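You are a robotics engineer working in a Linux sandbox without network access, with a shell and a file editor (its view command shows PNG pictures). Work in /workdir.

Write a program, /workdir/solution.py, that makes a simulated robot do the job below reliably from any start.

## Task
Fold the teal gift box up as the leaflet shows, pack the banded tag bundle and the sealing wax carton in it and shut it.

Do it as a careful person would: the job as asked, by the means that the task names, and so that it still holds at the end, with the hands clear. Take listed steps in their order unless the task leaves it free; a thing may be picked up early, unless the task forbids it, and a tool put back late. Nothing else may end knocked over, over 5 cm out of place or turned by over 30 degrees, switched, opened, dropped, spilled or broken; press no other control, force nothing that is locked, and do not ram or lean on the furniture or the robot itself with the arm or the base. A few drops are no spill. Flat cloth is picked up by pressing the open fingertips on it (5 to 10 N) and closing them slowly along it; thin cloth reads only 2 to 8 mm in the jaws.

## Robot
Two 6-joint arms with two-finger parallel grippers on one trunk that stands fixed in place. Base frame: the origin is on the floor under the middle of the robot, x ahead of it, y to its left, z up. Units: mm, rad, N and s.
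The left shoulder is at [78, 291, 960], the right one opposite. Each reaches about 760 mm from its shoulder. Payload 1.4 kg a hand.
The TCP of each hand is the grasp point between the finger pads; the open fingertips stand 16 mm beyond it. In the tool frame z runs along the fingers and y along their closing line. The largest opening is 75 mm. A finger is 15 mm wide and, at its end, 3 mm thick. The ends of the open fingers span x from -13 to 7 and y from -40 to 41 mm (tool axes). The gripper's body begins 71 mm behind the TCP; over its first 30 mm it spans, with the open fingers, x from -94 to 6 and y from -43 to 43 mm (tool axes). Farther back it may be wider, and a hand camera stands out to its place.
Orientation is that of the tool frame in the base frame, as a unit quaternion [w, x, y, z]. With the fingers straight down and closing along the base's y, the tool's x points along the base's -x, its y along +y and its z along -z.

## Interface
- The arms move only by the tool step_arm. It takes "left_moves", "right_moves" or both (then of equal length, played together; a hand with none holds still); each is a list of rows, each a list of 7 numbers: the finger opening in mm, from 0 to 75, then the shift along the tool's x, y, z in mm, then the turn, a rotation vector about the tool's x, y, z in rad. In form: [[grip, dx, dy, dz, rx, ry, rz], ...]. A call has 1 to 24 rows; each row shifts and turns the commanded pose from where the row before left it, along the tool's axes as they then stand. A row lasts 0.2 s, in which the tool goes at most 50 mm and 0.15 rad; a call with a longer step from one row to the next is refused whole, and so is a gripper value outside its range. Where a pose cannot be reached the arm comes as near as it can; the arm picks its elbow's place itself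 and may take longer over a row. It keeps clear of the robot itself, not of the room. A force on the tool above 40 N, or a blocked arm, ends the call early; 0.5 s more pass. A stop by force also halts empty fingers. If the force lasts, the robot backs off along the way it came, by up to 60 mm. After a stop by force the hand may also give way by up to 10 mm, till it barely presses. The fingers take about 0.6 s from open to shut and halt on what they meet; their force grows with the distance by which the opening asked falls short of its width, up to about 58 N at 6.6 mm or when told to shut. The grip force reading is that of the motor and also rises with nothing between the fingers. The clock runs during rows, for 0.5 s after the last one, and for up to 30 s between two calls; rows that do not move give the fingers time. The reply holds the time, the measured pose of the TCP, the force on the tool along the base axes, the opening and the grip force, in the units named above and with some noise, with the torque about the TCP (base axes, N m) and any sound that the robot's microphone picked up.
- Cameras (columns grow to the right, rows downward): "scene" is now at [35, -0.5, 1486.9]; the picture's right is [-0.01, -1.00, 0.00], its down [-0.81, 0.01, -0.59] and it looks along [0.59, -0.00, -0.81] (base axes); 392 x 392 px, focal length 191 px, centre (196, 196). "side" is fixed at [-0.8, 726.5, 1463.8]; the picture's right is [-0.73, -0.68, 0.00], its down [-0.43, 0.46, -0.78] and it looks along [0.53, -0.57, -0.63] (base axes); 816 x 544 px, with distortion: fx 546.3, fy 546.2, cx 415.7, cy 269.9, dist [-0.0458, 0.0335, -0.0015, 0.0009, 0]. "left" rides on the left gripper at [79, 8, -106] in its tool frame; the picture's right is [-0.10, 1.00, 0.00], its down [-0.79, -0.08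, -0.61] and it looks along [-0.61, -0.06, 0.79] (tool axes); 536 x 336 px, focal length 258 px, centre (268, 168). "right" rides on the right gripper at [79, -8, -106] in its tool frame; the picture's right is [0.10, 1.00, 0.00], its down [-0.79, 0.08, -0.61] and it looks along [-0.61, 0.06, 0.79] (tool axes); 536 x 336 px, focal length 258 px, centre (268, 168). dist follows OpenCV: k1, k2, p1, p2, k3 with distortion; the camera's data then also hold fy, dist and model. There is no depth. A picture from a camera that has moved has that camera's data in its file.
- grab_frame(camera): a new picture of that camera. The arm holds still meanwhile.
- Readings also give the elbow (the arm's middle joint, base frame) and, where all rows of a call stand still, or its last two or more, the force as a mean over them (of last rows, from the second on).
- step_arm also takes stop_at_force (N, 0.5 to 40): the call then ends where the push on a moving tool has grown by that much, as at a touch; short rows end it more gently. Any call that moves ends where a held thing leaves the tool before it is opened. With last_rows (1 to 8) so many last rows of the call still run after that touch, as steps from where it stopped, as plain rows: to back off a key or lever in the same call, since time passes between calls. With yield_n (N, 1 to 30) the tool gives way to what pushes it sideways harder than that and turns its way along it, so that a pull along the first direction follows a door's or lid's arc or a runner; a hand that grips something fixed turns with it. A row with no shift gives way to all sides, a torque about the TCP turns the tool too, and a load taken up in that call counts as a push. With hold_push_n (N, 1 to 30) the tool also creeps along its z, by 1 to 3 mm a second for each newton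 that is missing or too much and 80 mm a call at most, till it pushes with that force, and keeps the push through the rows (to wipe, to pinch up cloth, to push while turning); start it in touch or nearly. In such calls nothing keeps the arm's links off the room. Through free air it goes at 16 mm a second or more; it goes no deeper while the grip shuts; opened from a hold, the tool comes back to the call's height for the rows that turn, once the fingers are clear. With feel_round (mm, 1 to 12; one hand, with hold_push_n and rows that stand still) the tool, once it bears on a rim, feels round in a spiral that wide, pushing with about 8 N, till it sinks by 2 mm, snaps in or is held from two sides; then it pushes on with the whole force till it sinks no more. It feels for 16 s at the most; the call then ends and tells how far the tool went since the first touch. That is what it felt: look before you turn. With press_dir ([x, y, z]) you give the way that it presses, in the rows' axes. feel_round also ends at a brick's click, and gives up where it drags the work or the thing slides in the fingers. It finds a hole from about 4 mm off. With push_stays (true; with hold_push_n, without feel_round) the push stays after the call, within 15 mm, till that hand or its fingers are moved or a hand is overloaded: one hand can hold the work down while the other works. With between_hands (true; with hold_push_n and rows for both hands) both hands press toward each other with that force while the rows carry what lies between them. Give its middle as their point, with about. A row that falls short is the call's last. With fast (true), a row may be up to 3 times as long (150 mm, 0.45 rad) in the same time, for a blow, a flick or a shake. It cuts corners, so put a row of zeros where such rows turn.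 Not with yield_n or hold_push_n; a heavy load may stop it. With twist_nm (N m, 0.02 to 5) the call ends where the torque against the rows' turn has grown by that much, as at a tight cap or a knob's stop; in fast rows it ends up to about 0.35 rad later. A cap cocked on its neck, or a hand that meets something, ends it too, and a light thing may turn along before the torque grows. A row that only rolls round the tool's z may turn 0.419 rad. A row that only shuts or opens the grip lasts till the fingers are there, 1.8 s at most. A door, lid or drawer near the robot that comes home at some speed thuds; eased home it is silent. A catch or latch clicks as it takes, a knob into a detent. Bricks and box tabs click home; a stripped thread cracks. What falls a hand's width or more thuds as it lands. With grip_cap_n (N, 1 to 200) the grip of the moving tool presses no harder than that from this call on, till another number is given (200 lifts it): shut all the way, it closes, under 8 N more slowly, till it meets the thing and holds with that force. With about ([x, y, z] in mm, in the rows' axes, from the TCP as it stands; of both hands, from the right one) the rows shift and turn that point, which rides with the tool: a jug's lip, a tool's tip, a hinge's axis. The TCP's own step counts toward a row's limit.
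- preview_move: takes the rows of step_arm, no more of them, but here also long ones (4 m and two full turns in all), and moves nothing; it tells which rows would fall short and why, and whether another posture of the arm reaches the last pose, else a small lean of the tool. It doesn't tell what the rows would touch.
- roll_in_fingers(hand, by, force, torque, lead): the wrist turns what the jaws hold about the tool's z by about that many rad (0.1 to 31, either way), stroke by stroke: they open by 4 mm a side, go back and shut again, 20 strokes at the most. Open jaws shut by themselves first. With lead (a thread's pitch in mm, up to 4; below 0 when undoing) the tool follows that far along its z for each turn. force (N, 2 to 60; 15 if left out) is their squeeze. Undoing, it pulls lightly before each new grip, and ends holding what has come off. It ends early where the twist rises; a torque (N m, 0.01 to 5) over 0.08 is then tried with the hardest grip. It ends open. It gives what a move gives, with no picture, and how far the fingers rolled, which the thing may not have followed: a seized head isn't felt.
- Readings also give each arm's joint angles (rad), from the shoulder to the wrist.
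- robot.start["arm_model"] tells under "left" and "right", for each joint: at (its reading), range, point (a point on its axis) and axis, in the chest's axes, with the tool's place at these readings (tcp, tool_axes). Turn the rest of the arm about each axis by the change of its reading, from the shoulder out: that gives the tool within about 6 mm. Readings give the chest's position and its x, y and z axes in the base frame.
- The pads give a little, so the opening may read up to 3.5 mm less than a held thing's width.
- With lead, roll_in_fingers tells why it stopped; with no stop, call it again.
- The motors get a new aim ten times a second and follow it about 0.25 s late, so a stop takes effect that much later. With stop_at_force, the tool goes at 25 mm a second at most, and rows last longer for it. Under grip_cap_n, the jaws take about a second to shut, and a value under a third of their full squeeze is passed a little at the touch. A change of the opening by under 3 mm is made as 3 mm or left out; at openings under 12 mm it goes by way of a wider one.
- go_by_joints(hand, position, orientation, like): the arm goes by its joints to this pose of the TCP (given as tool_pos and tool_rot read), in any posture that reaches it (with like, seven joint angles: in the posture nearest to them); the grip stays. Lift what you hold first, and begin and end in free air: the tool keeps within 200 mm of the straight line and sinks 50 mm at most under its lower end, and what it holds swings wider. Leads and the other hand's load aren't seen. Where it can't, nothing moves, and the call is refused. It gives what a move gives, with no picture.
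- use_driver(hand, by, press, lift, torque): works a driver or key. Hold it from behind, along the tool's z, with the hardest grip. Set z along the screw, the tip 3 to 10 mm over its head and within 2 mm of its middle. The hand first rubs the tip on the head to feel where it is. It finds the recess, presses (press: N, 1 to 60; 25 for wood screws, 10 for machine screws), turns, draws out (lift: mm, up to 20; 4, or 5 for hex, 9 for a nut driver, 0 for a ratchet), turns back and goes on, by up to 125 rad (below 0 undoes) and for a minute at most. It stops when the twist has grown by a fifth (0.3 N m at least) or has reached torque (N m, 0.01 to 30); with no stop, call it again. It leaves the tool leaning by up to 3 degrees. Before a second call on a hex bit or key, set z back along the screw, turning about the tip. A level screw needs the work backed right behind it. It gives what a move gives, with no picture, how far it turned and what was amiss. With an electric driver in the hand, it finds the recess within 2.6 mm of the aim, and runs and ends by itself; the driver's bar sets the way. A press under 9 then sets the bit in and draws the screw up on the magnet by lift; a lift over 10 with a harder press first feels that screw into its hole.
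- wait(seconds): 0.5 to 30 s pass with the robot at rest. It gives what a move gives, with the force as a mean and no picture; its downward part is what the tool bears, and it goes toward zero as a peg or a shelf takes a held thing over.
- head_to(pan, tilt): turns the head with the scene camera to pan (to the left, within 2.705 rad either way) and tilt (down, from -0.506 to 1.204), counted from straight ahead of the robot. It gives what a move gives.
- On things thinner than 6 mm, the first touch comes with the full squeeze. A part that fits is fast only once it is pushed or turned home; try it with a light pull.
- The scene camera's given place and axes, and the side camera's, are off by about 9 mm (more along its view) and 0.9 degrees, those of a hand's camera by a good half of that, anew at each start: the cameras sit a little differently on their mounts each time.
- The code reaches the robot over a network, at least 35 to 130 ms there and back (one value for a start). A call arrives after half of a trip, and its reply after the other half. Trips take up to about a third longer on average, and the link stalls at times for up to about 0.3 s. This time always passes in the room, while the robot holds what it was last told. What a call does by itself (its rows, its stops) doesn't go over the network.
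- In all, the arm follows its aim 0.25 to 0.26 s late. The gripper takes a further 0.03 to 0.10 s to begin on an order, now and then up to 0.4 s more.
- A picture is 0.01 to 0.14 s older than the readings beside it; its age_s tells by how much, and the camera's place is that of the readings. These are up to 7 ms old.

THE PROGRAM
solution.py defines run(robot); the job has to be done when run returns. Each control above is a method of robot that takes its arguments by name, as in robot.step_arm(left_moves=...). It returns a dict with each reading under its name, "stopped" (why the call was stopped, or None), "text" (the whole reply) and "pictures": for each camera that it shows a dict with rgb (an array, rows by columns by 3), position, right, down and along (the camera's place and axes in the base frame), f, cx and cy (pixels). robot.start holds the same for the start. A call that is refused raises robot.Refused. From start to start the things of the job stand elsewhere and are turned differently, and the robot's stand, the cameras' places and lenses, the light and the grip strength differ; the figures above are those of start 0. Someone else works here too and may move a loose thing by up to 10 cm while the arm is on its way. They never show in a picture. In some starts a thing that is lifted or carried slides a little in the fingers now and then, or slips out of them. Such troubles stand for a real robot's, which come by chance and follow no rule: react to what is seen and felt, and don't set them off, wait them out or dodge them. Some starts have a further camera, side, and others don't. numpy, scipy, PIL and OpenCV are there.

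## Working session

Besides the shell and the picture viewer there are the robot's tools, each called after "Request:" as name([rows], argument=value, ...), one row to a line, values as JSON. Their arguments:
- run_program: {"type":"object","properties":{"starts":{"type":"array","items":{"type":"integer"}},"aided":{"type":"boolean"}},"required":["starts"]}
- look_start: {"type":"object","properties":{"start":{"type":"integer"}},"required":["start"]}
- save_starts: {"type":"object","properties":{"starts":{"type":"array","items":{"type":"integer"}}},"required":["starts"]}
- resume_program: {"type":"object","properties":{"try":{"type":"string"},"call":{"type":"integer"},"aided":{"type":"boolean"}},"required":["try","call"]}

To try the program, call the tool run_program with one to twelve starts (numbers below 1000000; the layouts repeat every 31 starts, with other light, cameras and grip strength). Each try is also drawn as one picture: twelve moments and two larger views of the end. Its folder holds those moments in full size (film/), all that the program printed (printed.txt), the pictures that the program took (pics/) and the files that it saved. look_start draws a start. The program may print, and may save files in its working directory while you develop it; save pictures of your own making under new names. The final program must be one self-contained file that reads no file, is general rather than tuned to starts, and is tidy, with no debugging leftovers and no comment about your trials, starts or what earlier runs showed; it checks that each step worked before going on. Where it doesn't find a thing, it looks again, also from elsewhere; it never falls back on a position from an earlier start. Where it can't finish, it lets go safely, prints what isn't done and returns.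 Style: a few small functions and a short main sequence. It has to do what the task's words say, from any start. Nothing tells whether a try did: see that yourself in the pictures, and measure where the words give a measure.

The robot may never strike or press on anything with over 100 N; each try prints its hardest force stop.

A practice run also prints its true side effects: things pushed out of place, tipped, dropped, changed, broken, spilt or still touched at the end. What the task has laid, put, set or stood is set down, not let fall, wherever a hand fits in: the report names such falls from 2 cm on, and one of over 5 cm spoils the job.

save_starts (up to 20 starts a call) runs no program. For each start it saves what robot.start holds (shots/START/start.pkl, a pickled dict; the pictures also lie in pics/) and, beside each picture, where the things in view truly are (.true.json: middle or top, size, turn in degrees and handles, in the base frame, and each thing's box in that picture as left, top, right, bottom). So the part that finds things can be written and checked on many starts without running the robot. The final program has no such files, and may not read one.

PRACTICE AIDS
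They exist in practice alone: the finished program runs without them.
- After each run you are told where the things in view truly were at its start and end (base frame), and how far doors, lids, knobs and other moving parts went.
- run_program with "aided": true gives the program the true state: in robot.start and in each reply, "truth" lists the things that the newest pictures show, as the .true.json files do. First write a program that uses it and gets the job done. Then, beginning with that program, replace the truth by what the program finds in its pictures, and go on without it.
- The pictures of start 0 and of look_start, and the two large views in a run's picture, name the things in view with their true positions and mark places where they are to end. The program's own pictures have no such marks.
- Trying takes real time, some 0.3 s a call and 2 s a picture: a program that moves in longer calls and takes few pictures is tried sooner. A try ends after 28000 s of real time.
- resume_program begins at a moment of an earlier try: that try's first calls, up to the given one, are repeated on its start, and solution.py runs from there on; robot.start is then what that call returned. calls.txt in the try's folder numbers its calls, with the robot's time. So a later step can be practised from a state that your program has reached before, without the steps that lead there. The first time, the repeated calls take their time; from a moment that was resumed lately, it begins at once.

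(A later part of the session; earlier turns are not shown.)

```bash
cd /workdir; cat src/g_fold.py src/h_front.py src/k_main.py
```

```text
# ---------------------------------------------------------------- creasing panels with one hand

# The crease's middle, the heading outward, the panel's length, the angle to fold to, and the angle that has to stay.
FOLDS = {'far': ((94, 0), 0, 51.2, 150, 78), 'near': ((-94, 0), 180, 51.2, 150, 78),
         'top': ((0, -137.6), -90, 54.4, 135, 62), 'flap': ((0, 300.6), 90, 42.4, 110, 55),
         'far wing': ((89.6, 235), 0, 42.9, 168, 87), 'near wing': ((-89.6, 235), 180, 42.9, 168, 87)}


def bent(rig, name):
    """How far a panel stands up; the two creases at the top of the front wall count as one."""
    angles = rig.belief.angles()
    return angles[name] + (angles['inner'] if name == 'top' else 0)


def expect_bent(rig, name, angle, spread):
    if name == 'top':
        rig.belief.expect('top', .15 * angle, 7)
        name, angle = 'inner', .85 * angle
    rig.belief.expect(name, angle, spread)


def lift_aims(at, angle, length, goal, tilt, dip):
    """One finger pins the card inside the crease, the other clamps the panel's edge, and the hand tips about the first."""
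    edge = length * cos(angle) + HALF * sin(angle)
    inset = min((67 if angle < 12 else 69) - edge, 30)
    wide, grip = min(75, inset + edge + 9), inset * cos(tilt) + length * max(cos(goal - tilt), 0) + HALF

    def pinned(tilt, force, grip=grip, pace=40, width=inset + edge):
        return at(-inset, 2, tilt, width, -1, (0, -force), pace, grip)
    down = pinned(dip, 25, None, width=wide)
    return dict(above=[at(-inset, 70, 0, wide, -1)], land=landing(down), level=still(down, 2),
                grip=still(pinned(dip + 1.2 * (angle > 12), 25), 6),
                fold=[pinned(dip + 3, 25), pinned(tilt, 25, pace=22), *still(pinned(tilt, 25), 3)],
                free=[pinned(tilt, 22, 75), pinned(tilt - 5, 12, 75), at(-inset, 7, tilt - 10, 75, -1), at(-inset - 4, 70, 5, 75, -1)])


def overfold_aims(at, angle, length, goal):
    """One finger pins the card far inside the crease; the other draws the standing panel over, its tip on an arc."""
    inset = min(52, 68 - length * cos(angle) - HALF * sin(angle))
    arc = [(inset + .58 * inset * cos(a) + HALF * sin(a), .58 * inset * sin(a) - HALF * cos(a) - HALF) for a in np.linspace(58, goal, 9)]
    arc = [(np.degrees(np.arctan2(z, x)), min(np.hypot(x, z), 75)) for x, z in arc]
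    way = [tuple(np.array((3, 75)) * (1 - t) + np.array(arc[0]) * t) for t in (.33, .67)] + arc

    def pinned(tilt, width, force, pace=40):
        return at(-inset, 2, tilt, width, -1, (0, -force), pace, width - 1.5 * (force > 20 and width < 72))
    return dict(above=[at(-inset, 70, 3, 75, -1)], land=landing(pinned(3, 75, 22)),
                fold=[pinned(*step, 27, 15) for step in way[:7]],
                more=[pinned(*step, 27, 25) for step in way[7:]] + still(pinned(*way[-1], 27), 13),
                free=[pinned(*way[7], 18), pinned(*way[4], 10), pinned(15, 75, 4), at(-inset, 10, 10, 75, -1), at(-inset, 70, 5, 75, -1)])


def fold_move(rig, name):
    origin, heading, length, goal, _ = FOLDS[name]
    lifting = bent(rig, name) < 38

    def build(along, pitch, flip, less, dip=-3.3):
        at, angle = across(origin, heading, along, pitch, flip), bent(rig, name)
        return lift_aims(at, angle, length, goal, 44 - less, dip) if lifting else overfold_aims(at, angle, length, goal)
    slide = 35 if name in ('far', 'near', 'flap') else 15
    touches = [other for other in PANELS if name in lineage(other)] + [PANELS[name][0]]
    return Move(rig, LEFT, build, touches, along=((0, -slide, slide), .0004),
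                pitch=PITCHES, flip=FLIPS, less=((0, 8, 15) if lifting else (0,), .002))


def level(move):
    """Tips the hand till the outer finger only just rests on the table."""
    dip = -3.3
    for _ in range(5):
        share = move.rig.outer_share(move.hand, move.aims['level'][0])
        if .08 < share < .38:
            return
        dip += 1.6 * (share - .2) if share > .2 else -1.1
        move.aims = move.build(**move.option, dip=dip)
        move.do('level')


def fold(rig, name, wishes=list):
    """Folds a panel again and again till it stays far enough up."""
    goal, enough = FOLDS[name][3:]
    misses = 0
    for cycle in range(12):
        before = bent(rig, name)
        if before > enough - 1.5 * misses * (before > enough - 8):
            return
        move = fold_move(rig, name)
        make_room(rig, [move], wishes, .02 if cycle else .05)
        move.begin()
        done = move.do('above', 'land', grip_cap_n=200)
        if done and 'grip' in move.aims:
            if before < 28:
                level(move)
            move.do('grip', grip_cap_n=13 if before < 28 else 26)
            done = move.do('fold', 'free', grip_cap_n=15 if before < 28 else 26)
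            expect_bent(rig, name, 1.2 * before + 20, 15)
        elif done:
            done = move.do('fold', 'more', 'free', grip_cap_n=45)
            expect_bent(rig, name, max(before, SET * goal), 12)
        if not done:
            rig.go({move.hand: [aim.eased() for aim in move.aims['free'][-2:]]}, grip_cap_n=200)
        sight(rig, move.hand, 7, 2.5)
        misses += bent(rig, name) < before + 4
    if bent(rig, name) < enough - 8:
        raise Trouble(f'the {name} crease does not stay folded')


# ---------------------------------------------------------------- the ears

EARS = {'front': (RIGHT, -1, 138, 66), 'back': (LEFT, 1, 160, 84)}      # the hand, the sign of v, the angle to fold to, the angle that has to stay


def ear_aims(frames, name, rest, steps, axes):
    """The edge of one open finger swings the ear in; then the jaws squeeze it toward the side wall."""
    side, t = PANELS[name][0], EARS[name.split()[1]][1]
    s, push, squeeze = 1 if side == 'far' else -1, [], []
    outer = np.sign(axes[0, 1]) * s
    point, balls = (0, -outer * 31, TIP), hand_balls(62)[BULK:]
    finger = (balls[balls[:, 1] * outer < 0, :3] - point) @ axes.T
    finger = finger[finger[:, 2] < 22]
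    for angle in steps:
        along, inward = t * frames[angle][name][:3, 1], frames[angle][name][:3, 2]
        lead = finger[(finger @ (inward - .3 * along)).argmax()]
        aim, back = touching(frames[angle], name, (118 * s, t * (83.3 + 45 - lead @ along)), axes, 62, point)
        if not push:
            push.append(aim.shifted(*12 * back))
        if angle <= max(110, rest):
            push.append(aim.but(push=-back * 1.3 * np.clip(1.5 * (angle - rest), 0, .65 * angle + 8) / 45, pace=15))
            continue
        for _ in range(2):
            other = aim.balls()[BULK:][outer * hand_balls(round(aim.opening))[BULK:, 1] > 0]
            width = np.clip(aim.opening - panel_gap(other, frames[angle], side), 4, 62)
            aim = aim.but(opening=width, point=(0, -outer * width / 2, TIP), pace=15)
        squeeze.append(aim)
    return dict(above=[push[0].shifted(0, 0, 52)], down=push[:1], push=push[1:], squeeze=squeeze + still(squeeze[-1], 10),
                free=[aim.eased() for aim in (*squeeze[::-1], *push[:0:-1][:2])] + [push[-2].eased(0, 0, 55)])


def ear_move(rig, name):
    (hand, t, last, _), s = EARS[name.split()[1]], 1 if 'far' in name else -1

    @lru_cache(None)
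    def swung(angles):
        rest = dict(angles)[name]
        steps = [rest] + [a for a in (25, 50, 70, 90, 110, 122, 135, 148) if rest + 5 < a < last - 4] + [last]
        return {a: panel_frames({**dict(angles), name: a}) for a in steps}, rest, steps

    def build(flip, yaw, lean, pitch):
        frames, rest, steps = swung(tuple(rig.belief.angles().items()))
        return ear_aims(frames, name, rest, steps, hand_axes(180 * flip + yaw, lean, yaw, pitch))
    holder = press_move(rig, OTHER[hand], [(0, -45 * t), (-40 * s, -45 * t), (-40 * s, 0)], 13)
    return Move(rig, hand, build, (name, PANELS[name][0]), holder=holder, flip=FLIPS, yaw=((0, -22, 22), .001),
                lean=((0, -10, 12), .002), pitch=((0, -15, 15, -30, 30), .0015))


def fold_ears(rig, names, wishes=list):
    for name in names:
        (_, _, last, enough), side = EARS[name.split()[1]], PANELS[name][0]
        for attempt in range(4):
            if rig.belief.angles()[name] > enough - 2 * attempt:
                break
            move = ear_move(rig, name)
            make_room(rig, [move], wishes, .02)
            move.begin()
            move.do('above', 'down', 'push', 'squeeze', grip_cap_n=14)
            reached = norm(rig.off_aim(move.hand, move.aims['squeeze'][-1])) < 10
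            move.let_go()
            rig.belief.expect(name, SET * last if reached else rig.belief.angles()[name], 14 if reached else 25)
            rig.belief.expect(side, rig.belief.angles()[side], 3)
            move.holder.let_go()
            sight(rig, move.hand)
        if rig.belief.angles()[name] < enough - 10:
            raise Trouble(f'the {name} does not stay folded in')


# ---------------------------------------------------------------- the front wall

FRONT = ('front', 'top', 'inner')
LOCKED = {'near': 90, 'far': 90, 'near front ear': 90, 'far front ear': 90, 'front': 90, 'top': 85, 'inner': 95}


def behind_front(at, angle, radius, force, inward=0, pace=12):
    """The lower of two leaning fingertips on the front wall's outer face."""
    push = (force * sin(angle) + inward * cos(angle), force * cos(angle) - inward * sin(angle))
    return at(-radius * cos(angle) - HALF * sin(angle), max(HALF + radius * sin(angle) - HALF * cos(angle), 2), 55, 75, -1, push, pace)


def front_move(rig, build, folds, holder):
    return Move(rig, RIGHT, lambda **option: build(across((0, -86.6), 90, **option), rig.belief.angles()), ('base', *FRONT), folds, holder,
                along=((0, -12, 12), .0005), pitch=(range(-40, 41, 10), .002), flip=FLIPS)


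def raise_aims(at, angles):
    """A fingertip wedges in under the front wall's top and swings the wall upright."""
    clear = min(apply(panel_frames(angles)['inner'], (0, -195, 0))[1] + 86.6 - 14, -73)
    swing = [behind_front(at, a, 44, (6.4 * np.clip(a - angles['front'] + 6, 0, .6 * a + 6) + 2.5 * max(a - 70, 0)) / 44, 3)
             for a in (14, 30, 48, 66, 82, 96)]
    return dict(above=[at(clear, 62, 55, 75, -1)],
                land=[at(clear, 14, 55, 75, -1, pace=25), at(-74, 9, 55, 75, -1), *still(at(-74, -1, 55, 75, -1, pace=5), 2), at(-74, 1, 55, 75, -1, (0, -4))],
                wedge=[at(-58, 1.5, 55, 75, -1, (2, -2), 10), at(-47, 2, 55, 75, -1, (4, -.5), 5)], swing=swing,
                free=[behind_front(at, 70, 44, 2, pace=25), behind_front(at, 48, 44, 0, pace=25), at(-58, 50, 55, 75, -1), at(-62, 66, 55, 75, -1)])


def roll_aims(at, angles):
    """The lower fingertip holds the front wall upright while the upper one turns the inner wall down over the ears."""
    rest = angles['front']
    force, first = (6.4 * (90 - rest) + 70) / 35, behind_front(at, rest, 35, 0)
    rolling = [at(-HALF, z, tilt, width, -1, (share * force + 2, -down), 14) for z, tilt, width, share, down in (
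        (35, 60, 58, 1, 0), (33, 46, 51, .9, 3), (32, 34, 46, .7, 9), (27, 28, 42, .6, 11), (22, 22, 37, .55, 11), (18, 18, 24, .45, 8), (17, 8, 15, .3, 4))]

    def pinched(tilt):
        return at(-HALF, 16, tilt, 9, -1, (2, -2), 20, 0)
    return dict(above=[first.eased(0, -36, 50)], near=[first.eased(0, -33, 23), first.eased(0, -6, 4)],
                push=[behind_front(at, rest + t * (90 - rest), 35, t * force) for t in (0, .33, .67, 1)] + still(behind_front(at, 90, 35, force + 3), 2),
                roll=rolling, pinch=[pinched(0)], wiggle=[pinched(7), pinched(-7), pinched(0)],
                free=[*[at(3, 17, 0, 44)] * 2, at(3, 76, 0, 44)])


def raise_move(rig):
    return front_move(rig, raise_aims, {'swing': {'front': 90}, 'free': {'front': 50}}, press_move(rig, LEFT, [(0, 20), (0, 50)], 20))


def roll_move(rig):
    folds = {'push': {**LOCKED, 'top': 12, 'inner': 55}, **dict.fromkeys(('roll', 'pinch', 'wiggle', 'free'), LOCKED)}
    return front_move(rig, roll_aims, folds, pinch_move(rig, LEFT, 20, ((0, 20, 40, 55), 0), True))


def click_move(rig):
    def build(flip, pitch, lean):
        aim = Aim((0, -83.3, 54 + 7.5 * abs(sin(pitch))), hand_axes(180 * flip, lean, 0, pitch), 36, push=(0, 0, -24), pace=8)
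        return dict(above=[aim.eased(0, 0, 28)], press=landing(aim) + still(aim, 4),
                    harder=still(aim.but(push=(0, 0, -31)), 4), free=[aim.eased(), aim.eased(0, 0, 28)])
    return Move(rig, LEFT, build, CREASES, flip=FLIPS, pitch=PITCHES, lean=(range(-20, 21, 10), .004))


def expect_all(rig, angles, spread):
    for name, angle in angles.items():
        rig.belief.expect(name, angle, spread)


def raise_front(rig):
    for _ in range(4):
        if rig.belief.angles()['front'] > 36:
            return
        move = raise_move(rig)
        move.begin()
        if move.do('above', 'land'):
            rig.touched(RIGHT, 0)
        move.do('wedge', brace=.7)
        move.insist('swing', 6, .7)
        move.aims['last'] *= 3
        move.do('last', 'free', brace=.7) or move.let_go()
        move.holder.let_go()
        expect_all(rig, {'near': 75, 'far': 75, 'near front ear': 74, 'far front ear': 74}, 5)
        rig.belief.expect('front', 42, 16)
        sight(rig, RIGHT, 6, 3)
    raise Trouble('the front wall does not come up')


def straighten(rig, side):
    """Nudges a side wall upright, as the rising front wall tips it outward."""
    move = max((pinch_move(rig, hand, 3, ((20, 0, 40), 0), True, [side]) for hand in HANDS), key=lambda one: one.fitness(rig.belief.place[None])[0])
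    move.begin()
    if move.take_hold():
        move.let_go()
        rig.belief.expect(SIDES[side], 80, 3)


def roll_over(rig):
    """Turns the inner wall down; tells whether it stays."""
    move, before = roll_move(rig), rig.belief.angles()
    move.choose()
    straighten(rig, -move.holder.option['side'])
    move.begin(choose=False)
    rolled = move.do('above', 'near', 'push', brace=.7, grip_cap_n=32) and move.do('roll', brace=.7)
    if rolled and rig.arms[RIGHT].width < 26:
        move.do('pinch', grip_cap_n=200)
        move.do('wiggle')
    rolled = rolled and 4 < rig.arms[RIGHT].width < 17
    if not rolled:
        move.aims['free'] = [aim.eased() for aim in (*move.aims['roll'][::-2], *move.aims['push'][3::-3], *move.aims['near'][::-1], *move.aims['above'])]
    move.let_go()
    move.holder.let_go()
    if rolled:
        expect_all(rig, LOCKED, 4)
    else:
        expect_all(rig, {'front': 52, 'top': 25, 'inner': 55, 'near front ear': 75, 'far front ear': 75}, 12)
    if not sight(rig, RIGHT, 7, 4):
        expect_all(rig, {name: before[name] for name in FRONT}, 25)
        rig.look('scene')
    return rig.belief.angles()['front'] > 78 and bent(rig, 'top') > 155


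def lock_front(rig):
    rig.heard = ''
    for _ in range(4):
        make_room(rig, [roll_move(rig)], enough=.02)
        if roll_over(rig):
            break
    else:
        raise Trouble('the inner wall does not stay down')
    for attempt in range(4):
        move = click_move(rig)
        move.begin()
        move.do('above', 'press', *['harder'] * (attempt > 0), 'free') or move.let_go()
        sight(rig, move.hand)
        if 'click' in rig.heard:
            return expect_all(rig, LOCKED, 1)
    raise Trouble("the inner wall's tabs do not click home")


# ---------------------------------------------------------------- the job

# Where each hand hovers to learn its own errors from the flat blank: u, v, height, roll.
VIEWS = {RIGHT: [(-40, -130, 110, 0), (30, -120, 70, 55), (-80, -90, 65, -55)],
         LEFT: [(-20, 60, 110, 0), (0, 210, 80, -50), (0, -60, 70, 50), (50, 20, 65, -65)]}


def view_move(rig, hand, u, v, height, roll):
    heading = bearing(rig, hand, u, v)

    def build(lean, nearer):
        return dict(above=[Aim((u - nearer * cos(heading), v - nearer * sin(heading), height), hand_axes(heading + 90 + roll, lean, heading), 75)])
    return Move(rig, hand, build, lean=(range(0, 46, 5), .001), nearer=((0, -40, 40, 80, 120), .0004))


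def survey(rig):
    rig.table = Table(rig, search(rig, (450, 170, 5), (190, 210, 54)))
    for hand, views in VIEWS.items():
        for view in views:
            view_move(rig, hand, *view).begin()
        rig.park(hand)
    picture = rig.picture('scene')
    rig.table = Table(rig, picture if rig.look('scene', picture) else search(rig, rig.belief.place.copy(), (112, 112, 36)))


def front_moves(rig):
    return [raise_move(rig), roll_move(rig)]


def lid_moves(rig):
    return [crease_move(rig), sweep_move(rig)]


def fold_sides(rig):
    fold(rig, 'top', lambda: [fold_move(rig, name) for name in SIDES.values()])
    first, second = sorted(SIDES.values(), key=lambda name: -fold_move(rig, name).fitness(rig.belief.place[None])[0])
    fold(rig, first)
    fold(rig, second, lambda: [raise_move(rig)])
    fold(rig, first)


def fold_front(rig):
    ears = [name for name in CREASES if name.endswith(' ear')]
    make_room(rig, [ear_move(rig, name) for name in ears], lambda: front_moves(rig), .03)
    fold_ears(rig, ears, lambda: front_moves(rig))
    make_room(rig, front_moves(rig), enough=.05)
    raise_front(rig)
    lock_front(rig)


def fold_lid(rig):
    names = ['flap', 'far wing', 'near wing', 'far wing']
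    for i, name in enumerate(names):
        fold(rig, name, lambda: [fold_move(rig, later) for later in names[i + 1:3]])


def pack_box(rig):
    pack(rig, lambda: lid_moves(rig))


def shut_box(rig):
    fold_lid(rig)
    fold_ears(rig, ['far back ear', 'near back ear'])
    make_room(rig, lid_moves(rig) + [tuck_move(rig, 32)], enough=.05)
    shut(rig)


def withdraw(rig):
    """Eases off, opens the jaws and takes both hands away."""
    for hand in HANDS:
        T = rig.tool(hand)
        here = Aim(apply(T, FINGERTIPS), T[:3, :3], min(rig.arms[hand].width + 15, 75))
        rig.go({hand: [here, here]}, pose(), grip_cap_n=200)
        rig.rise(hand, 110)
    rig.park(*HANDS)


STEPS = [('find the blank', survey), ('fold up the sides', fold_sides), ('fold in the ears and lock the front wall', fold_front),
         ("fold up the lid's wings and flap", fold_lid), ('pack the tag bundle and the wax carton', pack_box), ('shut the box', shut_box)]


def run(robot):
    rig = Rig(robot)
    for done, (_, step) in enumerate(STEPS):
        try:
            step(rig)
        except (Trouble, robot.Refused) as trouble:
            print(f'Stopped: {trouble}. Not done:', '; '.join(name for name, _ in STEPS[done:]) + '.')
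            break
    else:
        print('The box is folded, packed and shut.')
    with suppress(Trouble, robot.Refused):
        withdraw(rig)
```

```bash
cd /workdir; cat src/c_see.py src/e_find.py
```

```text
# ---------------------------------------------------------------- seeing

def camera_pose(picture):
    return pose(picture['position'], rot(rotvec(np.array([picture['right'], picture['down'], picture['along']]).T)))


def project(picture, points):
    """Pixels of points that are given in the camera's frame."""
    return points[..., :2] / np.maximum(points[..., 2:], 5) * picture['f'] + [picture['cx'] - .5, picture['cy'] - .5]


def along_normals(image, pixels, normals, steps, outside):
    at = pixels[:, None] + steps[None, :, None] * normals[:, None]
    return map_coordinates(image, [at[..., 1], at[..., 0]], order=1, cval=outside)


def rim_in_picture(picture, points, directions):
    """Pixels of rim points, the rim's normals there, and how a shift of a point moves it along its normal."""
    pixels = project(picture, points)
    run = project(picture, points + directions) - pixels
    normals = np.c_[-run[:, 1], run[:, 0]] / (norm(run, axis=1)[:, None] + 1e-9)
    depth = np.maximum(points[:, 2:], 5)
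    return pixels, normals, np.c_[normals, -(normals * points[:, :2]).sum(1)[:, None] / depth] * picture['f'] / depth


def robust_step(J, offsets, prior, pull, scale):
    """One Gauss-Newton step that heeds outliers little; gives the step and its information matrix."""
    step = np.zeros(J.shape[1])
    for _ in range(4):
        weights = 1 / (1 + ((offsets - J @ step) / scale) ** 2) / (2 * scale) ** 2
        information = J.T @ (J * weights[:, None]) + prior
        step = np.linalg.solve(information, J.T @ (weights * offsets) - pull)
    return step, information


FINGER = np.array([(7.4, 56.8, -42.5), (7.4, 51.9, -30.5), (7.4, 46.7, -18.5), (7.4, 43.4, -6.5), (7.4, 41.6, 5.5), (7.4, 40, 13.5),
                   (7.4, 37.5, 13.5), (-3.5, 37.5, 13.5), (-11.2, 37.5, 5.5), (-20.4, 37.5, -6.5), (-28, 37.5, -18.5),
                   (-35.9, 37.5, -30.5), (-44.5, 37.5, -42.5)])


def find_mount(picture, hand):
    """Where a hand's camera truly sits on the tool, from the outline of the open fingers in its picture."""
    s = SIDE[hand]
    T = inv(pose((79.3, 7.3 * s, -106.2), rot(rotvec(np.array([[-.098 * s, -.788, -.608], [.995, -.077 * s, -.06 * s], [0, -.611, .792]])))))
    points, directions = [], []
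    for side in (-1, 1):
        for a, b in zip(FINGER[:-1] * (1, side, 1), FINGER[1:] * (1, side, 1)):
            n = max(2, int(norm(b - a) / 2.5))
            points += [a + (b - a) * (i + .5) / n for i in range(n)]
            directions += [(b - a) * side / norm(b - a)] * n
    green = cv2.GaussianBlur(picture['rgb'][..., 1].astype(np.float32), (0, 0), .7)
    prior, total = np.diag(vec(5, 5, 5, .008, .008, .008) ** -2), np.zeros(6)
    for reach in (24, 20, 14, 10, 7, 5, 3, 3):
        X = apply(T, points)
        pixels, normals, G = rim_in_picture(picture, X, directions @ T[:3, :3].T)
        steps = np.arange(-reach - 1, reach + 1.1, .25)
        shade = along_normals(green, pixels, normals, steps, np.nan)
        rise = np.nan_to_num(shade[:, 8:] - shade[:, :-8])
        contrast = rise / (np.nan_to_num(shade[:, :-8]) + 30)
        rise *= abs(np.arange(rise.shape[1]) - contrast.argmax(1)[:, None]) <= 8
        weights = np.maximum(rise - .5 * rise.max(1)[:, None], 0) + 1e-9
        offsets, ok = weights @ steps[4:-4] / weights.sum(1), contrast.max(1) > .2
        step, _ = robust_step(np.c_[G, np.cross(X, G)][ok], offsets[ok], prior, prior @ total, max(reach / 4, .6))
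        total += step
        T = nudge(step) @ T
    return inv(T)


def tealness(rgb):
    r, g, b = cv2.split(cv2.GaussianBlur(rgb.astype(np.float32), (0, 0), .6))
    return (np.minimum(g, 1.15 * b) - r) / (g + 25), (g + b) / 2 - r


def first_hit(frames, points):
    """For the ray through each point, at what share of the way to it each panel is met; inf where it is not."""
    met = np.full((len(frames), len(points)), np.inf)
    for i, (name, M) in enumerate(frames.items()):
        rays, eye, (normals, levels) = points @ M[:3, :3], -M[:3, 3] @ M[:3, :3], EDGES[name]
        for z in (-HALF, HALF):
            share = (z - eye[2]) / (rays[:, 2] + 1e-9)
            inside = ((eye[:2] + share[:, None] * rays[:, :2]) @ normals < levels + .3).all(1) & (share > 0)
            met[i] = np.where(inside, np.minimum(met[i], share), met[i])
    return met


def visible_rim(picture, T, angles, wanted=PANELS):
    """Where a camera sees teal end (T: box to camera): points, the rim's directions, and the panels' numbers."""
    frames, parts = {name: T @ F for name, F in panel_frames(angles).items()}, []
    for i, (name, M) in enumerate(frames.items()):
        if name in wanted:
            rim, face = RIMS[name], np.sign(-M[:3, 3] @ M[:3, 2])
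            X = apply(M, raised(rim, face * HALF))
            facing = -((rim[:, [3, 2]] * (1, -1)) @ M[:3, :2].T * X).sum(1) / norm(X, axis=1)
            parts.append(np.c_[X, face * rim[:, 2:4] @ M[:3, :2].T, np.full(len(X), i), facing, rim[:, 4], abs(M[:3, 3] @ M[:3, 2]) / norm(X, axis=1)])
    rim = np.vstack(parts)
    pixels, (height, width) = project(picture, rim[:, :3]), picture['teal'].shape
    rim = rim[(rim[:, 2] > 30) & (pixels > 4).all(1) & (pixels < (width - 5, height - 5)).all(1) & (rim[:, 9] * picture['f'] > .08 * rim[:, 2])]
    X, directions, panels = rim[:, :3], rim[:, 3:6], rim[:, 6].astype(int)
    pixels, normals, _ = rim_in_picture(picture, X, directions)
    thick = 2 * HALF * np.maximum(rim[:, 7], 0) * picture['f'] / X[:, 2]
    past = np.c_[normals * (thick[:, None] + 3) / picture['f'], np.zeros(len(X))] * X[:, 2:]
    before, beyond = np.split(first_hit(frames, np.vstack([X, X + past])), 2, axis=1)
    before[panels, np.arange(len(X))] = np.inf
    ok = (before.min(0) > 1 - 3 / X[:, 2]) & (np.isinf(beyond.min(0)) | (rim[:, 8] * thick > 1.5))
    ok &= np.isfinite(along_normals(picture['teal'], pixels, normals, vec(-3, 0, 3), np.nan)).all(1)
    return X[ok], directions[ok], panels[ok]


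def teal_ends(picture, pixels, normals, reach):
    """How far along each normal the teal ends; nan where it does not."""
    steps = np.arange(-reach - 3, reach + 3.1, .5)
    teal, blue = (along_normals(picture[key], pixels, normals, steps, np.nan) for key in ('teal', 'blue'))
    a, b, c = (blue[:, i:i - 12 or None] - blue[:, i + 4:i - 8] for i in (3, 4, 5))
    within, after = teal[:, 1:-11], np.minimum(np.minimum(teal[:, 8:-4], teal[:, 10:-2]), teal[:, 12:])
    hit = (b >= a) & (b > c) & (b > .35 * blue[:, 1:-11]) & (within > .14) & (after < .35 * within)
    offsets = np.where(hit, steps[6:-6] + .25 * (c - a) / np.where(hit, 2 * b - a - c, 1), np.inf)
    offsets = offsets[np.arange(len(offsets)), abs(offsets).argmin(1)]
    return np.where(np.isfinite(offsets), offsets, np.nan)


CARRIES = np.array([[crease in lineage(name) for crease in CREASES] for name in PANELS])


class Fit:
    """Fits the box to one picture. z holds a nudge of its pose in the camera's frame, then the changes of the angles."""

    def __init__(self, picture, T, angles, spread):
        self.picture, self.T, self.angles, self.spread, self.prior = picture, T, angles, spread, inv(spread)

    def state(self, z):
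        return nudge(z[:6]) @ self.T, dict(zip(CREASES, self.angles + z[6:]))

    def agreement(self, z, wanted=PANELS):
        """How many rim points are met, and how many should be in view."""
        X, directions, _ = visible_rim(self.picture, *self.state(z), wanted)
        pixels, normals, _ = rim_in_picture(self.picture, X, directions)
        return np.nansum(np.exp(-(teal_ends(self.picture, pixels, normals, 3) / 1.8) ** 2)) if len(X) else 0, len(X)

    def score(self, z, wanted=PANELS):
        met, seen = self.agreement(z, wanted)
        return met - .4 * seen - .5 * z @ self.prior @ z

    def refine(self, z, reaches):
        """Draws the rim to the nearest ends of teal within a shrinking reach; gives z and its information matrix."""
        information = self.prior
        for reach in reaches:
            T, angles = self.state(z)
            X, directions, panels = visible_rim(self.picture, T, angles)
            if len(X) < 10:
                break
            pixels, normals, G = rim_in_picture(self.picture, X, directions)
            J, frames = np.c_[G, np.cross(X - z[:3], G), CARRIES[panels]], panel_frames(angles)
            for i, name in enumerate(CREASES):
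                M, (_, point, axis, _) = T @ frames[name], PANELS[name]
                J[:, 6 + i] *= np.radians((X - apply(M, (*point, 0))) @ np.cross(np.eye(3), M[:3, :2] @ axis).T * G).sum(1)
            offsets = teal_ends(self.picture, pixels, normals, reach)
            ok = np.isfinite(offsets)
            step, information = robust_step(J[ok], offsets[ok], self.prior, self.prior @ z, max(reach / 4, .7))
            z = z + step
        return z, information

    def scan(self, z):
        """Tries each doubtful crease at all its likely angles."""
        for i, name in enumerate(CREASES):
            spread, unit = np.sqrt(self.spread[6 + i, 6 + i]), np.arange(len(z)) == 6 + i
            if spread > 2.5:
                carried = [other for other in PANELS if name in lineage(other)]
                trials = np.r_[z[6 + i], np.linspace(-2.8, 2.8, min(int(3 * spread), 45)) * spread]
                z = max((np.where(unit, max(turn, -self.angles[i]), z) for turn in trials), key=lambda t: self.score(t, carried))
        return z

    def surprises(self, z):
        """The folded sides, ears and wings that are plainly not where z has them, with the angles that suit the picture best."""
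        found = {}
        for i, name in enumerate(CREASES):
            carried, now = [other for other in PANELS if name in lineage(other)], self.angles[i] + z[6 + i]
            met, seen = self.agreement(z, carried) if now > 10 and name.startswith(('near', 'far')) else (0, 0)
            if met >= .5 * seen - 2:
                continue
            trials = {angle: z + (angle - now) * (np.arange(len(z)) == 6 + i) for angle in range(0, 97, 3)}
            scores = {angle: vec(1, -.5) @ self.agreement(trial, carried) - .01 * abs(angle - now) for angle, trial in trials.items()}
            angle = max(scores, key=scores.get)
            if scores[angle] > max(met - .5 * seen + 4, -2):
                found[name], z = angle, trials[angle]
        return found

    def solve(self):
        """The best z of up to a few beginnings, with its information matrix."""
        X = visible_rim(self.picture, *self.state(np.zeros(len(self.spread))))[0]
        X = X if len(X) else self.T[None, :3, 3]
        moves = np.array([np.c_[np.eye(3), np.cross(np.eye(3), p).T] * self.picture['f'] / max(p[2], 60) for p in X[::10]])[:, :2]
        reach = np.clip(2.5 * np.sqrt((moves @ self.spread[:6, :6] * moves).sum(2).max(1)).mean(), 8, 50)
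        reaches, root, chance, found = [int(r) for r in np.geomspace(reach, 4, 6)], np.linalg.cholesky(self.spread), np.random.default_rng(0), []
        for attempt in range(5):
            z = self.refine(root @ chance.normal(size=len(root)) * (attempt > 0), reaches)[0]
            found.append(self.refine(self.scan(z), (6, 4, 3, 3)))
            met, seen = self.agreement(found[-1][0])
            if met > .72 * seen:
                break
        return max(found, key=lambda fit: self.score(fit[0]))


class Belief:
    """A Kalman filter over the errors of both arms and of the scene camera, the box's place and its creases' angles."""
    ARM = {LEFT: 0, RIGHT: 27}
    SCENE, PLACE, ANGLE = 54, 60, 63
    LOCAL = [1.2] * 3 + [.005] * 3

    def __init__(self, mounts):
        arm = [.035] * 6 + [.003, .003, .008] + [2] * 3 + [.015] * 3 + [3] * 3 + [.008] * 3 + self.LOCAL
        spread = vec(*arm, *arm, 7, 7, 12, .015, .015, .015, 100, 100, 30, *[.3] * len(CREASES))
        self.x, self.P, self.mounts = np.zeros(len(spread)), np.diag(spread ** 2), mounts

    def errors(self, hand, x=None):
        """An arm's joint offsets, sag, tool error (with what is peculiar to this posture) and base error."""
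        e = (self.x if x is None else x)[self.ARM[hand]:]
        sag = np.eye(3, 6, 1) * e[6:9, None]
        return e[:6], sag, nudge(e[9:15] + e[21:27]), pose(SHOULDER[hand]) @ nudge(e[15:21]) @ pose(-SHOULDER[hand])

    def tool(self, hand, q, x=None):
        """Where the tool truly is at these joint readings."""
        offsets, sag, tool, base = self.errors(hand, x)
        return base @ forward(hand, q + offsets + weight_torques(hand, q) @ sag) @ tool

    def joints(self, hand, T):
        """The joint readings at which the tool truly has that pose."""
        offsets, sag, tool, base = self.errors(hand)
        q = backward(hand, inv(base) @ T @ inv(tool)) - offsets
        return q - weight_torques(hand, q) @ sag

    def camera(self, picture, x=None):
        x = self.x if x is None else x
        if picture['name'] == 'scene':
            return camera_pose(picture) @ nudge(x[self.SCENE:self.PLACE])
        return self.tool(picture['name'], picture['joints'], x) @ self.mounts[picture['name']]

    @property
    def place(self):
        return self.x[self.PLACE:self.ANGLE]

    def box(self, x=None):
        return flat_pose(*(self.x if x is None else x)[self.PLACE:self.ANGLE])

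    def angles(self):
        return dict(zip(CREASES, self.x[self.ANGLE:]))

    def doubt(self, name):
        return np.sqrt(self.P.diagonal()[self.ANGLE + CREASES.index(name)])

    def assume(self, first, values, spreads):
        for i, (value, spread) in enumerate(zip(values, spreads), first):
            self.P[i, :] = self.P[:, i] = 0
            self.x[i], self.P[i, i] = value, spread ** 2

    def expect(self, name, angle, spread):
        self.assume(self.ANGLE + CREASES.index(name), [angle], [spread])

    def new_posture(self, hand):
        self.assume(self.ARM[hand] + 21, np.zeros(6), self.LOCAL)

    def unsettle(self, shift, turn):
        """The box may have moved by about so much, and its creases may have crept."""
        loose = np.arange(self.PLACE, len(self.x))
        self.P[loose, loose] += vec(shift, shift, turn, *[.02 * abs(a) + .1 for a in self.x[self.ANGLE:]]) ** 2

    def learn(self, measure, value, spread):
        """Takes in that measure(x) is about `value`."""
        now = measure(self.x)
        H = np.array([(measure(self.x + 1e-4 * unit) - now) / 1e-4 for unit in np.eye(len(self.x))])
        gain = self.P @ H / (H @ self.P @ H + spread ** 2)
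        self.x, self.P = self.x + gain * (value - now), self.P - np.outer(gain, H @ self.P)

    def see(self, picture, first=True):
        """Takes in a picture if the box in it is about as believed, and tells whether it was."""
        T = inv(self.camera(picture)) @ self.box()

        def change(x):
            D = inv(self.camera(picture, x)) @ self.box(x) @ inv(T)
            return np.r_[D[:3, 3], rotvec(D[:3, :3] * 1.) if abs(D[:3, :3] - np.eye(3)).max() > 1e-3 else (D[2, 1], D[0, 2], D[1, 0]), (x - self.x)[self.ANGLE:]]

        A = np.array([change(self.x + 1e-4 * unit) / 1e-4 for unit in np.eye(len(self.x))]).T
        spread = A @ self.P @ A.T + np.diag(vec(.3, .3, .4, .0012, .0012, .002, *[.01] * len(CREASES)) ** 2)
        fit = Fit(picture, T, self.x[self.ANGLE:], spread)
        z, information = fit.solve()
        met, seen = fit.agreement(z)
        surprises = fit.surprises(z) if first and met > .4 * seen else {}
        for name, angle in surprises.items():
            self.expect(name, angle, 6)
        if surprises:
            return self.see(picture, False)
        if met < max(12, .5 * seen):
            return False
        gain = self.P @ A.T @ fit.prior
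        x = self.x + gain @ z
        self.x, self.P = x + gain @ (A @ (x - self.x) - change(x)), self.P - gain @ (spread - inv(information)) @ gain.T
        return True


# ---------------------------------------------------------------- finding things

def seen_at(rig, picture, image, points, outside=np.nan):
    """The values of an image at the pixels that show these points of the base frame."""
    pixels = project(picture, apply(inv(rig.belief.camera(picture)), points))
    return map_coordinates(image, [pixels[..., 1], pixels[..., 0]], order=1, cval=outside)


def best_place(rig, picture, image, inner, outers, *ranges):
    """The (x, y, yaw) at which an image is higher at the inner points than at any group of outer ones, with that contrast."""
    shifts, best = raised(list(product(*ranges[:2])), TABLE), (-np.inf, None)
    for yaw in ranges[2]:
        inside, *outside = (seen_at(rig, picture, image, shifts[:, None] + apply(flat_pose(0, 0, yaw, 0), points), 0).mean(1)
                            for points in (inner, *outers))
        scores = inside - (np.mean(outside, 0) + np.max(outside, 0)) / 2
        if scores.max() > best[0]:
            best = (scores.max(), vec(*shifts[scores.argmax(), :2], yaw))
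    return best


def around(middle, reach, steps):
    return [m + np.arange(-(r // step), r // step + 1) * step for m, r, step in zip(middle, reach, steps)]


def find_box(rig, picture, middle, reach):
    """Searches a scene picture for the box, folded as it is believed to be."""
    frames = panel_frames(rig.belief.angles())
    inner = np.vstack([apply(frames[name], raised(.85 * rim[::8, :2] + .15 * rim[:, :2].mean(0))) for name, rim in RIMS.items()])
    T = inv(rig.belief.camera(picture)) @ flat_pose(*middle)
    ring = raised([(u, v) for u in range(-190, 191, 18) for v in range(-240, 391, 18)])
    met = [np.isfinite(first_hit({name: T @ F for name, F in frames.items()}, apply(T, ring + (*step, 0))).min(0))
           for step in ((0, 0), (28, 0), (-28, 0), (0, 28), (0, -28))]
    teal = np.where(np.isnan(picture['teal']), .4, picture['teal'] > .14)
    contrast, place = best_place(rig, picture, teal, inner, [ring[~met[0] & np.any(met[1:], 0)]], *around(middle, reach, (14, 14, 6)))
    if contrast > .35:
        rig.belief.assume(Belief.PLACE, place, (14, 14, 4))
    return contrast > .35 and rig.look('scene', picture)


def search(rig, middle, reach):
    """Takes both arms out of the way and finds the box with the scene camera; gives the picture."""
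    rig.park(*HANDS)
    for pan, tilt in ((None, None), (.3, 1.), (-.1, .85)):
        if pan is not None:
            rig.take(rig.robot.head_to(pan=pan, tilt=tilt))
        picture = rig.picture('scene')
        if find_box(rig, picture, middle, reach):
            return picture
    raise Trouble('the box cannot be found')


def sight(rig, hand, shift=3, turn=1.5):
    """Looks at the box, which may have moved a little. Tells whether that hand saw it; if not, it was found from afar."""
    for more in (1, 5):
        rig.belief.unsettle(shift * more, turn * more)
        if rig.look(hand):
            return True
    search(rig, rig.belief.place.copy(), (112, 112, 36))
    return False


class Table:
    """Where the table's near edge runs and where its top is free, from a scene picture of the flat blank."""
    CELL, CORNER, SHAPE = 5, vec(100, -600), (160, 280)

    def __init__(self, rig, picture):
        cells = raised(self.CORNER + self.CELL * np.indices(self.SHAPE).reshape(2, -1).T, TABLE)
        r, g, b, teal = (seen_at(rig, picture, image, cells).reshape(self.SHAPE)
                         for image in (*cv2.split(picture['rgb'].astype(np.float32)), picture['teal']))
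        blank = np.zeros(self.SHAPE, np.uint8)
        for _, _, _, outline in PANELS.values():
            cv2.fillConvexPoly(blank, np.round(self.index(apply(rig.belief.box(), raised(outline)))[:, ::-1]).astype(np.int32), 1)
        away, yellow = distance_transform_edt(blank == 0) * self.CELL, (2 * g - r - b) / (r + g + 20)
        usual = np.nanpercentile(yellow[(away > 15) & (away < 60) & (teal < 0)], 70)
        self.bare = (teal < .05) & ((yellow > .55 * usual) | (np.minimum(r, g) > 246))
        self.edge = self.near_edge(binary_opening(self.bare, np.ones((4, 4))), away > 15)
        taken = ~self.bare & (away > 15) & np.isfinite(teal) & (self.inside(cells).reshape(self.SHAPE) > 12)
        self.free = distance_transform_edt(~binary_opening(taken, np.ones((3, 3)))) * self.CELL

    def index(self, points):
        return (points[..., :2] - self.CORNER) / self.CELL

    def near_edge(self, bare, uncovered):
        """The line x = a + b y on which most columns of the map begin to be table."""
        first, columns = bare.argmax(0), np.arange(self.SHAPE[1])
        ok = bare.any(0) & uncovered[np.maximum(first - 1, 0), columns]
        x, y = (self.CORNER + self.CELL * np.c_[first, columns][ok]).T
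        lines = product(np.arange(120, 500, 3), np.linspace(-.25, .25, 51))
        return max(lines, key=lambda line: (abs(x - line[0] - line[1] * y) < 6).sum())

    def inside(self, points):
        """How far points lie beyond the near edge."""
        return points[..., 0] - self.edge[0] - self.edge[1] * points[..., 1] - 8

    def room(self, points):
        """How far points lie from other things."""
        return map_coordinates(self.free, np.moveaxis(self.index(points), -1, 0), order=1, mode='nearest')
```

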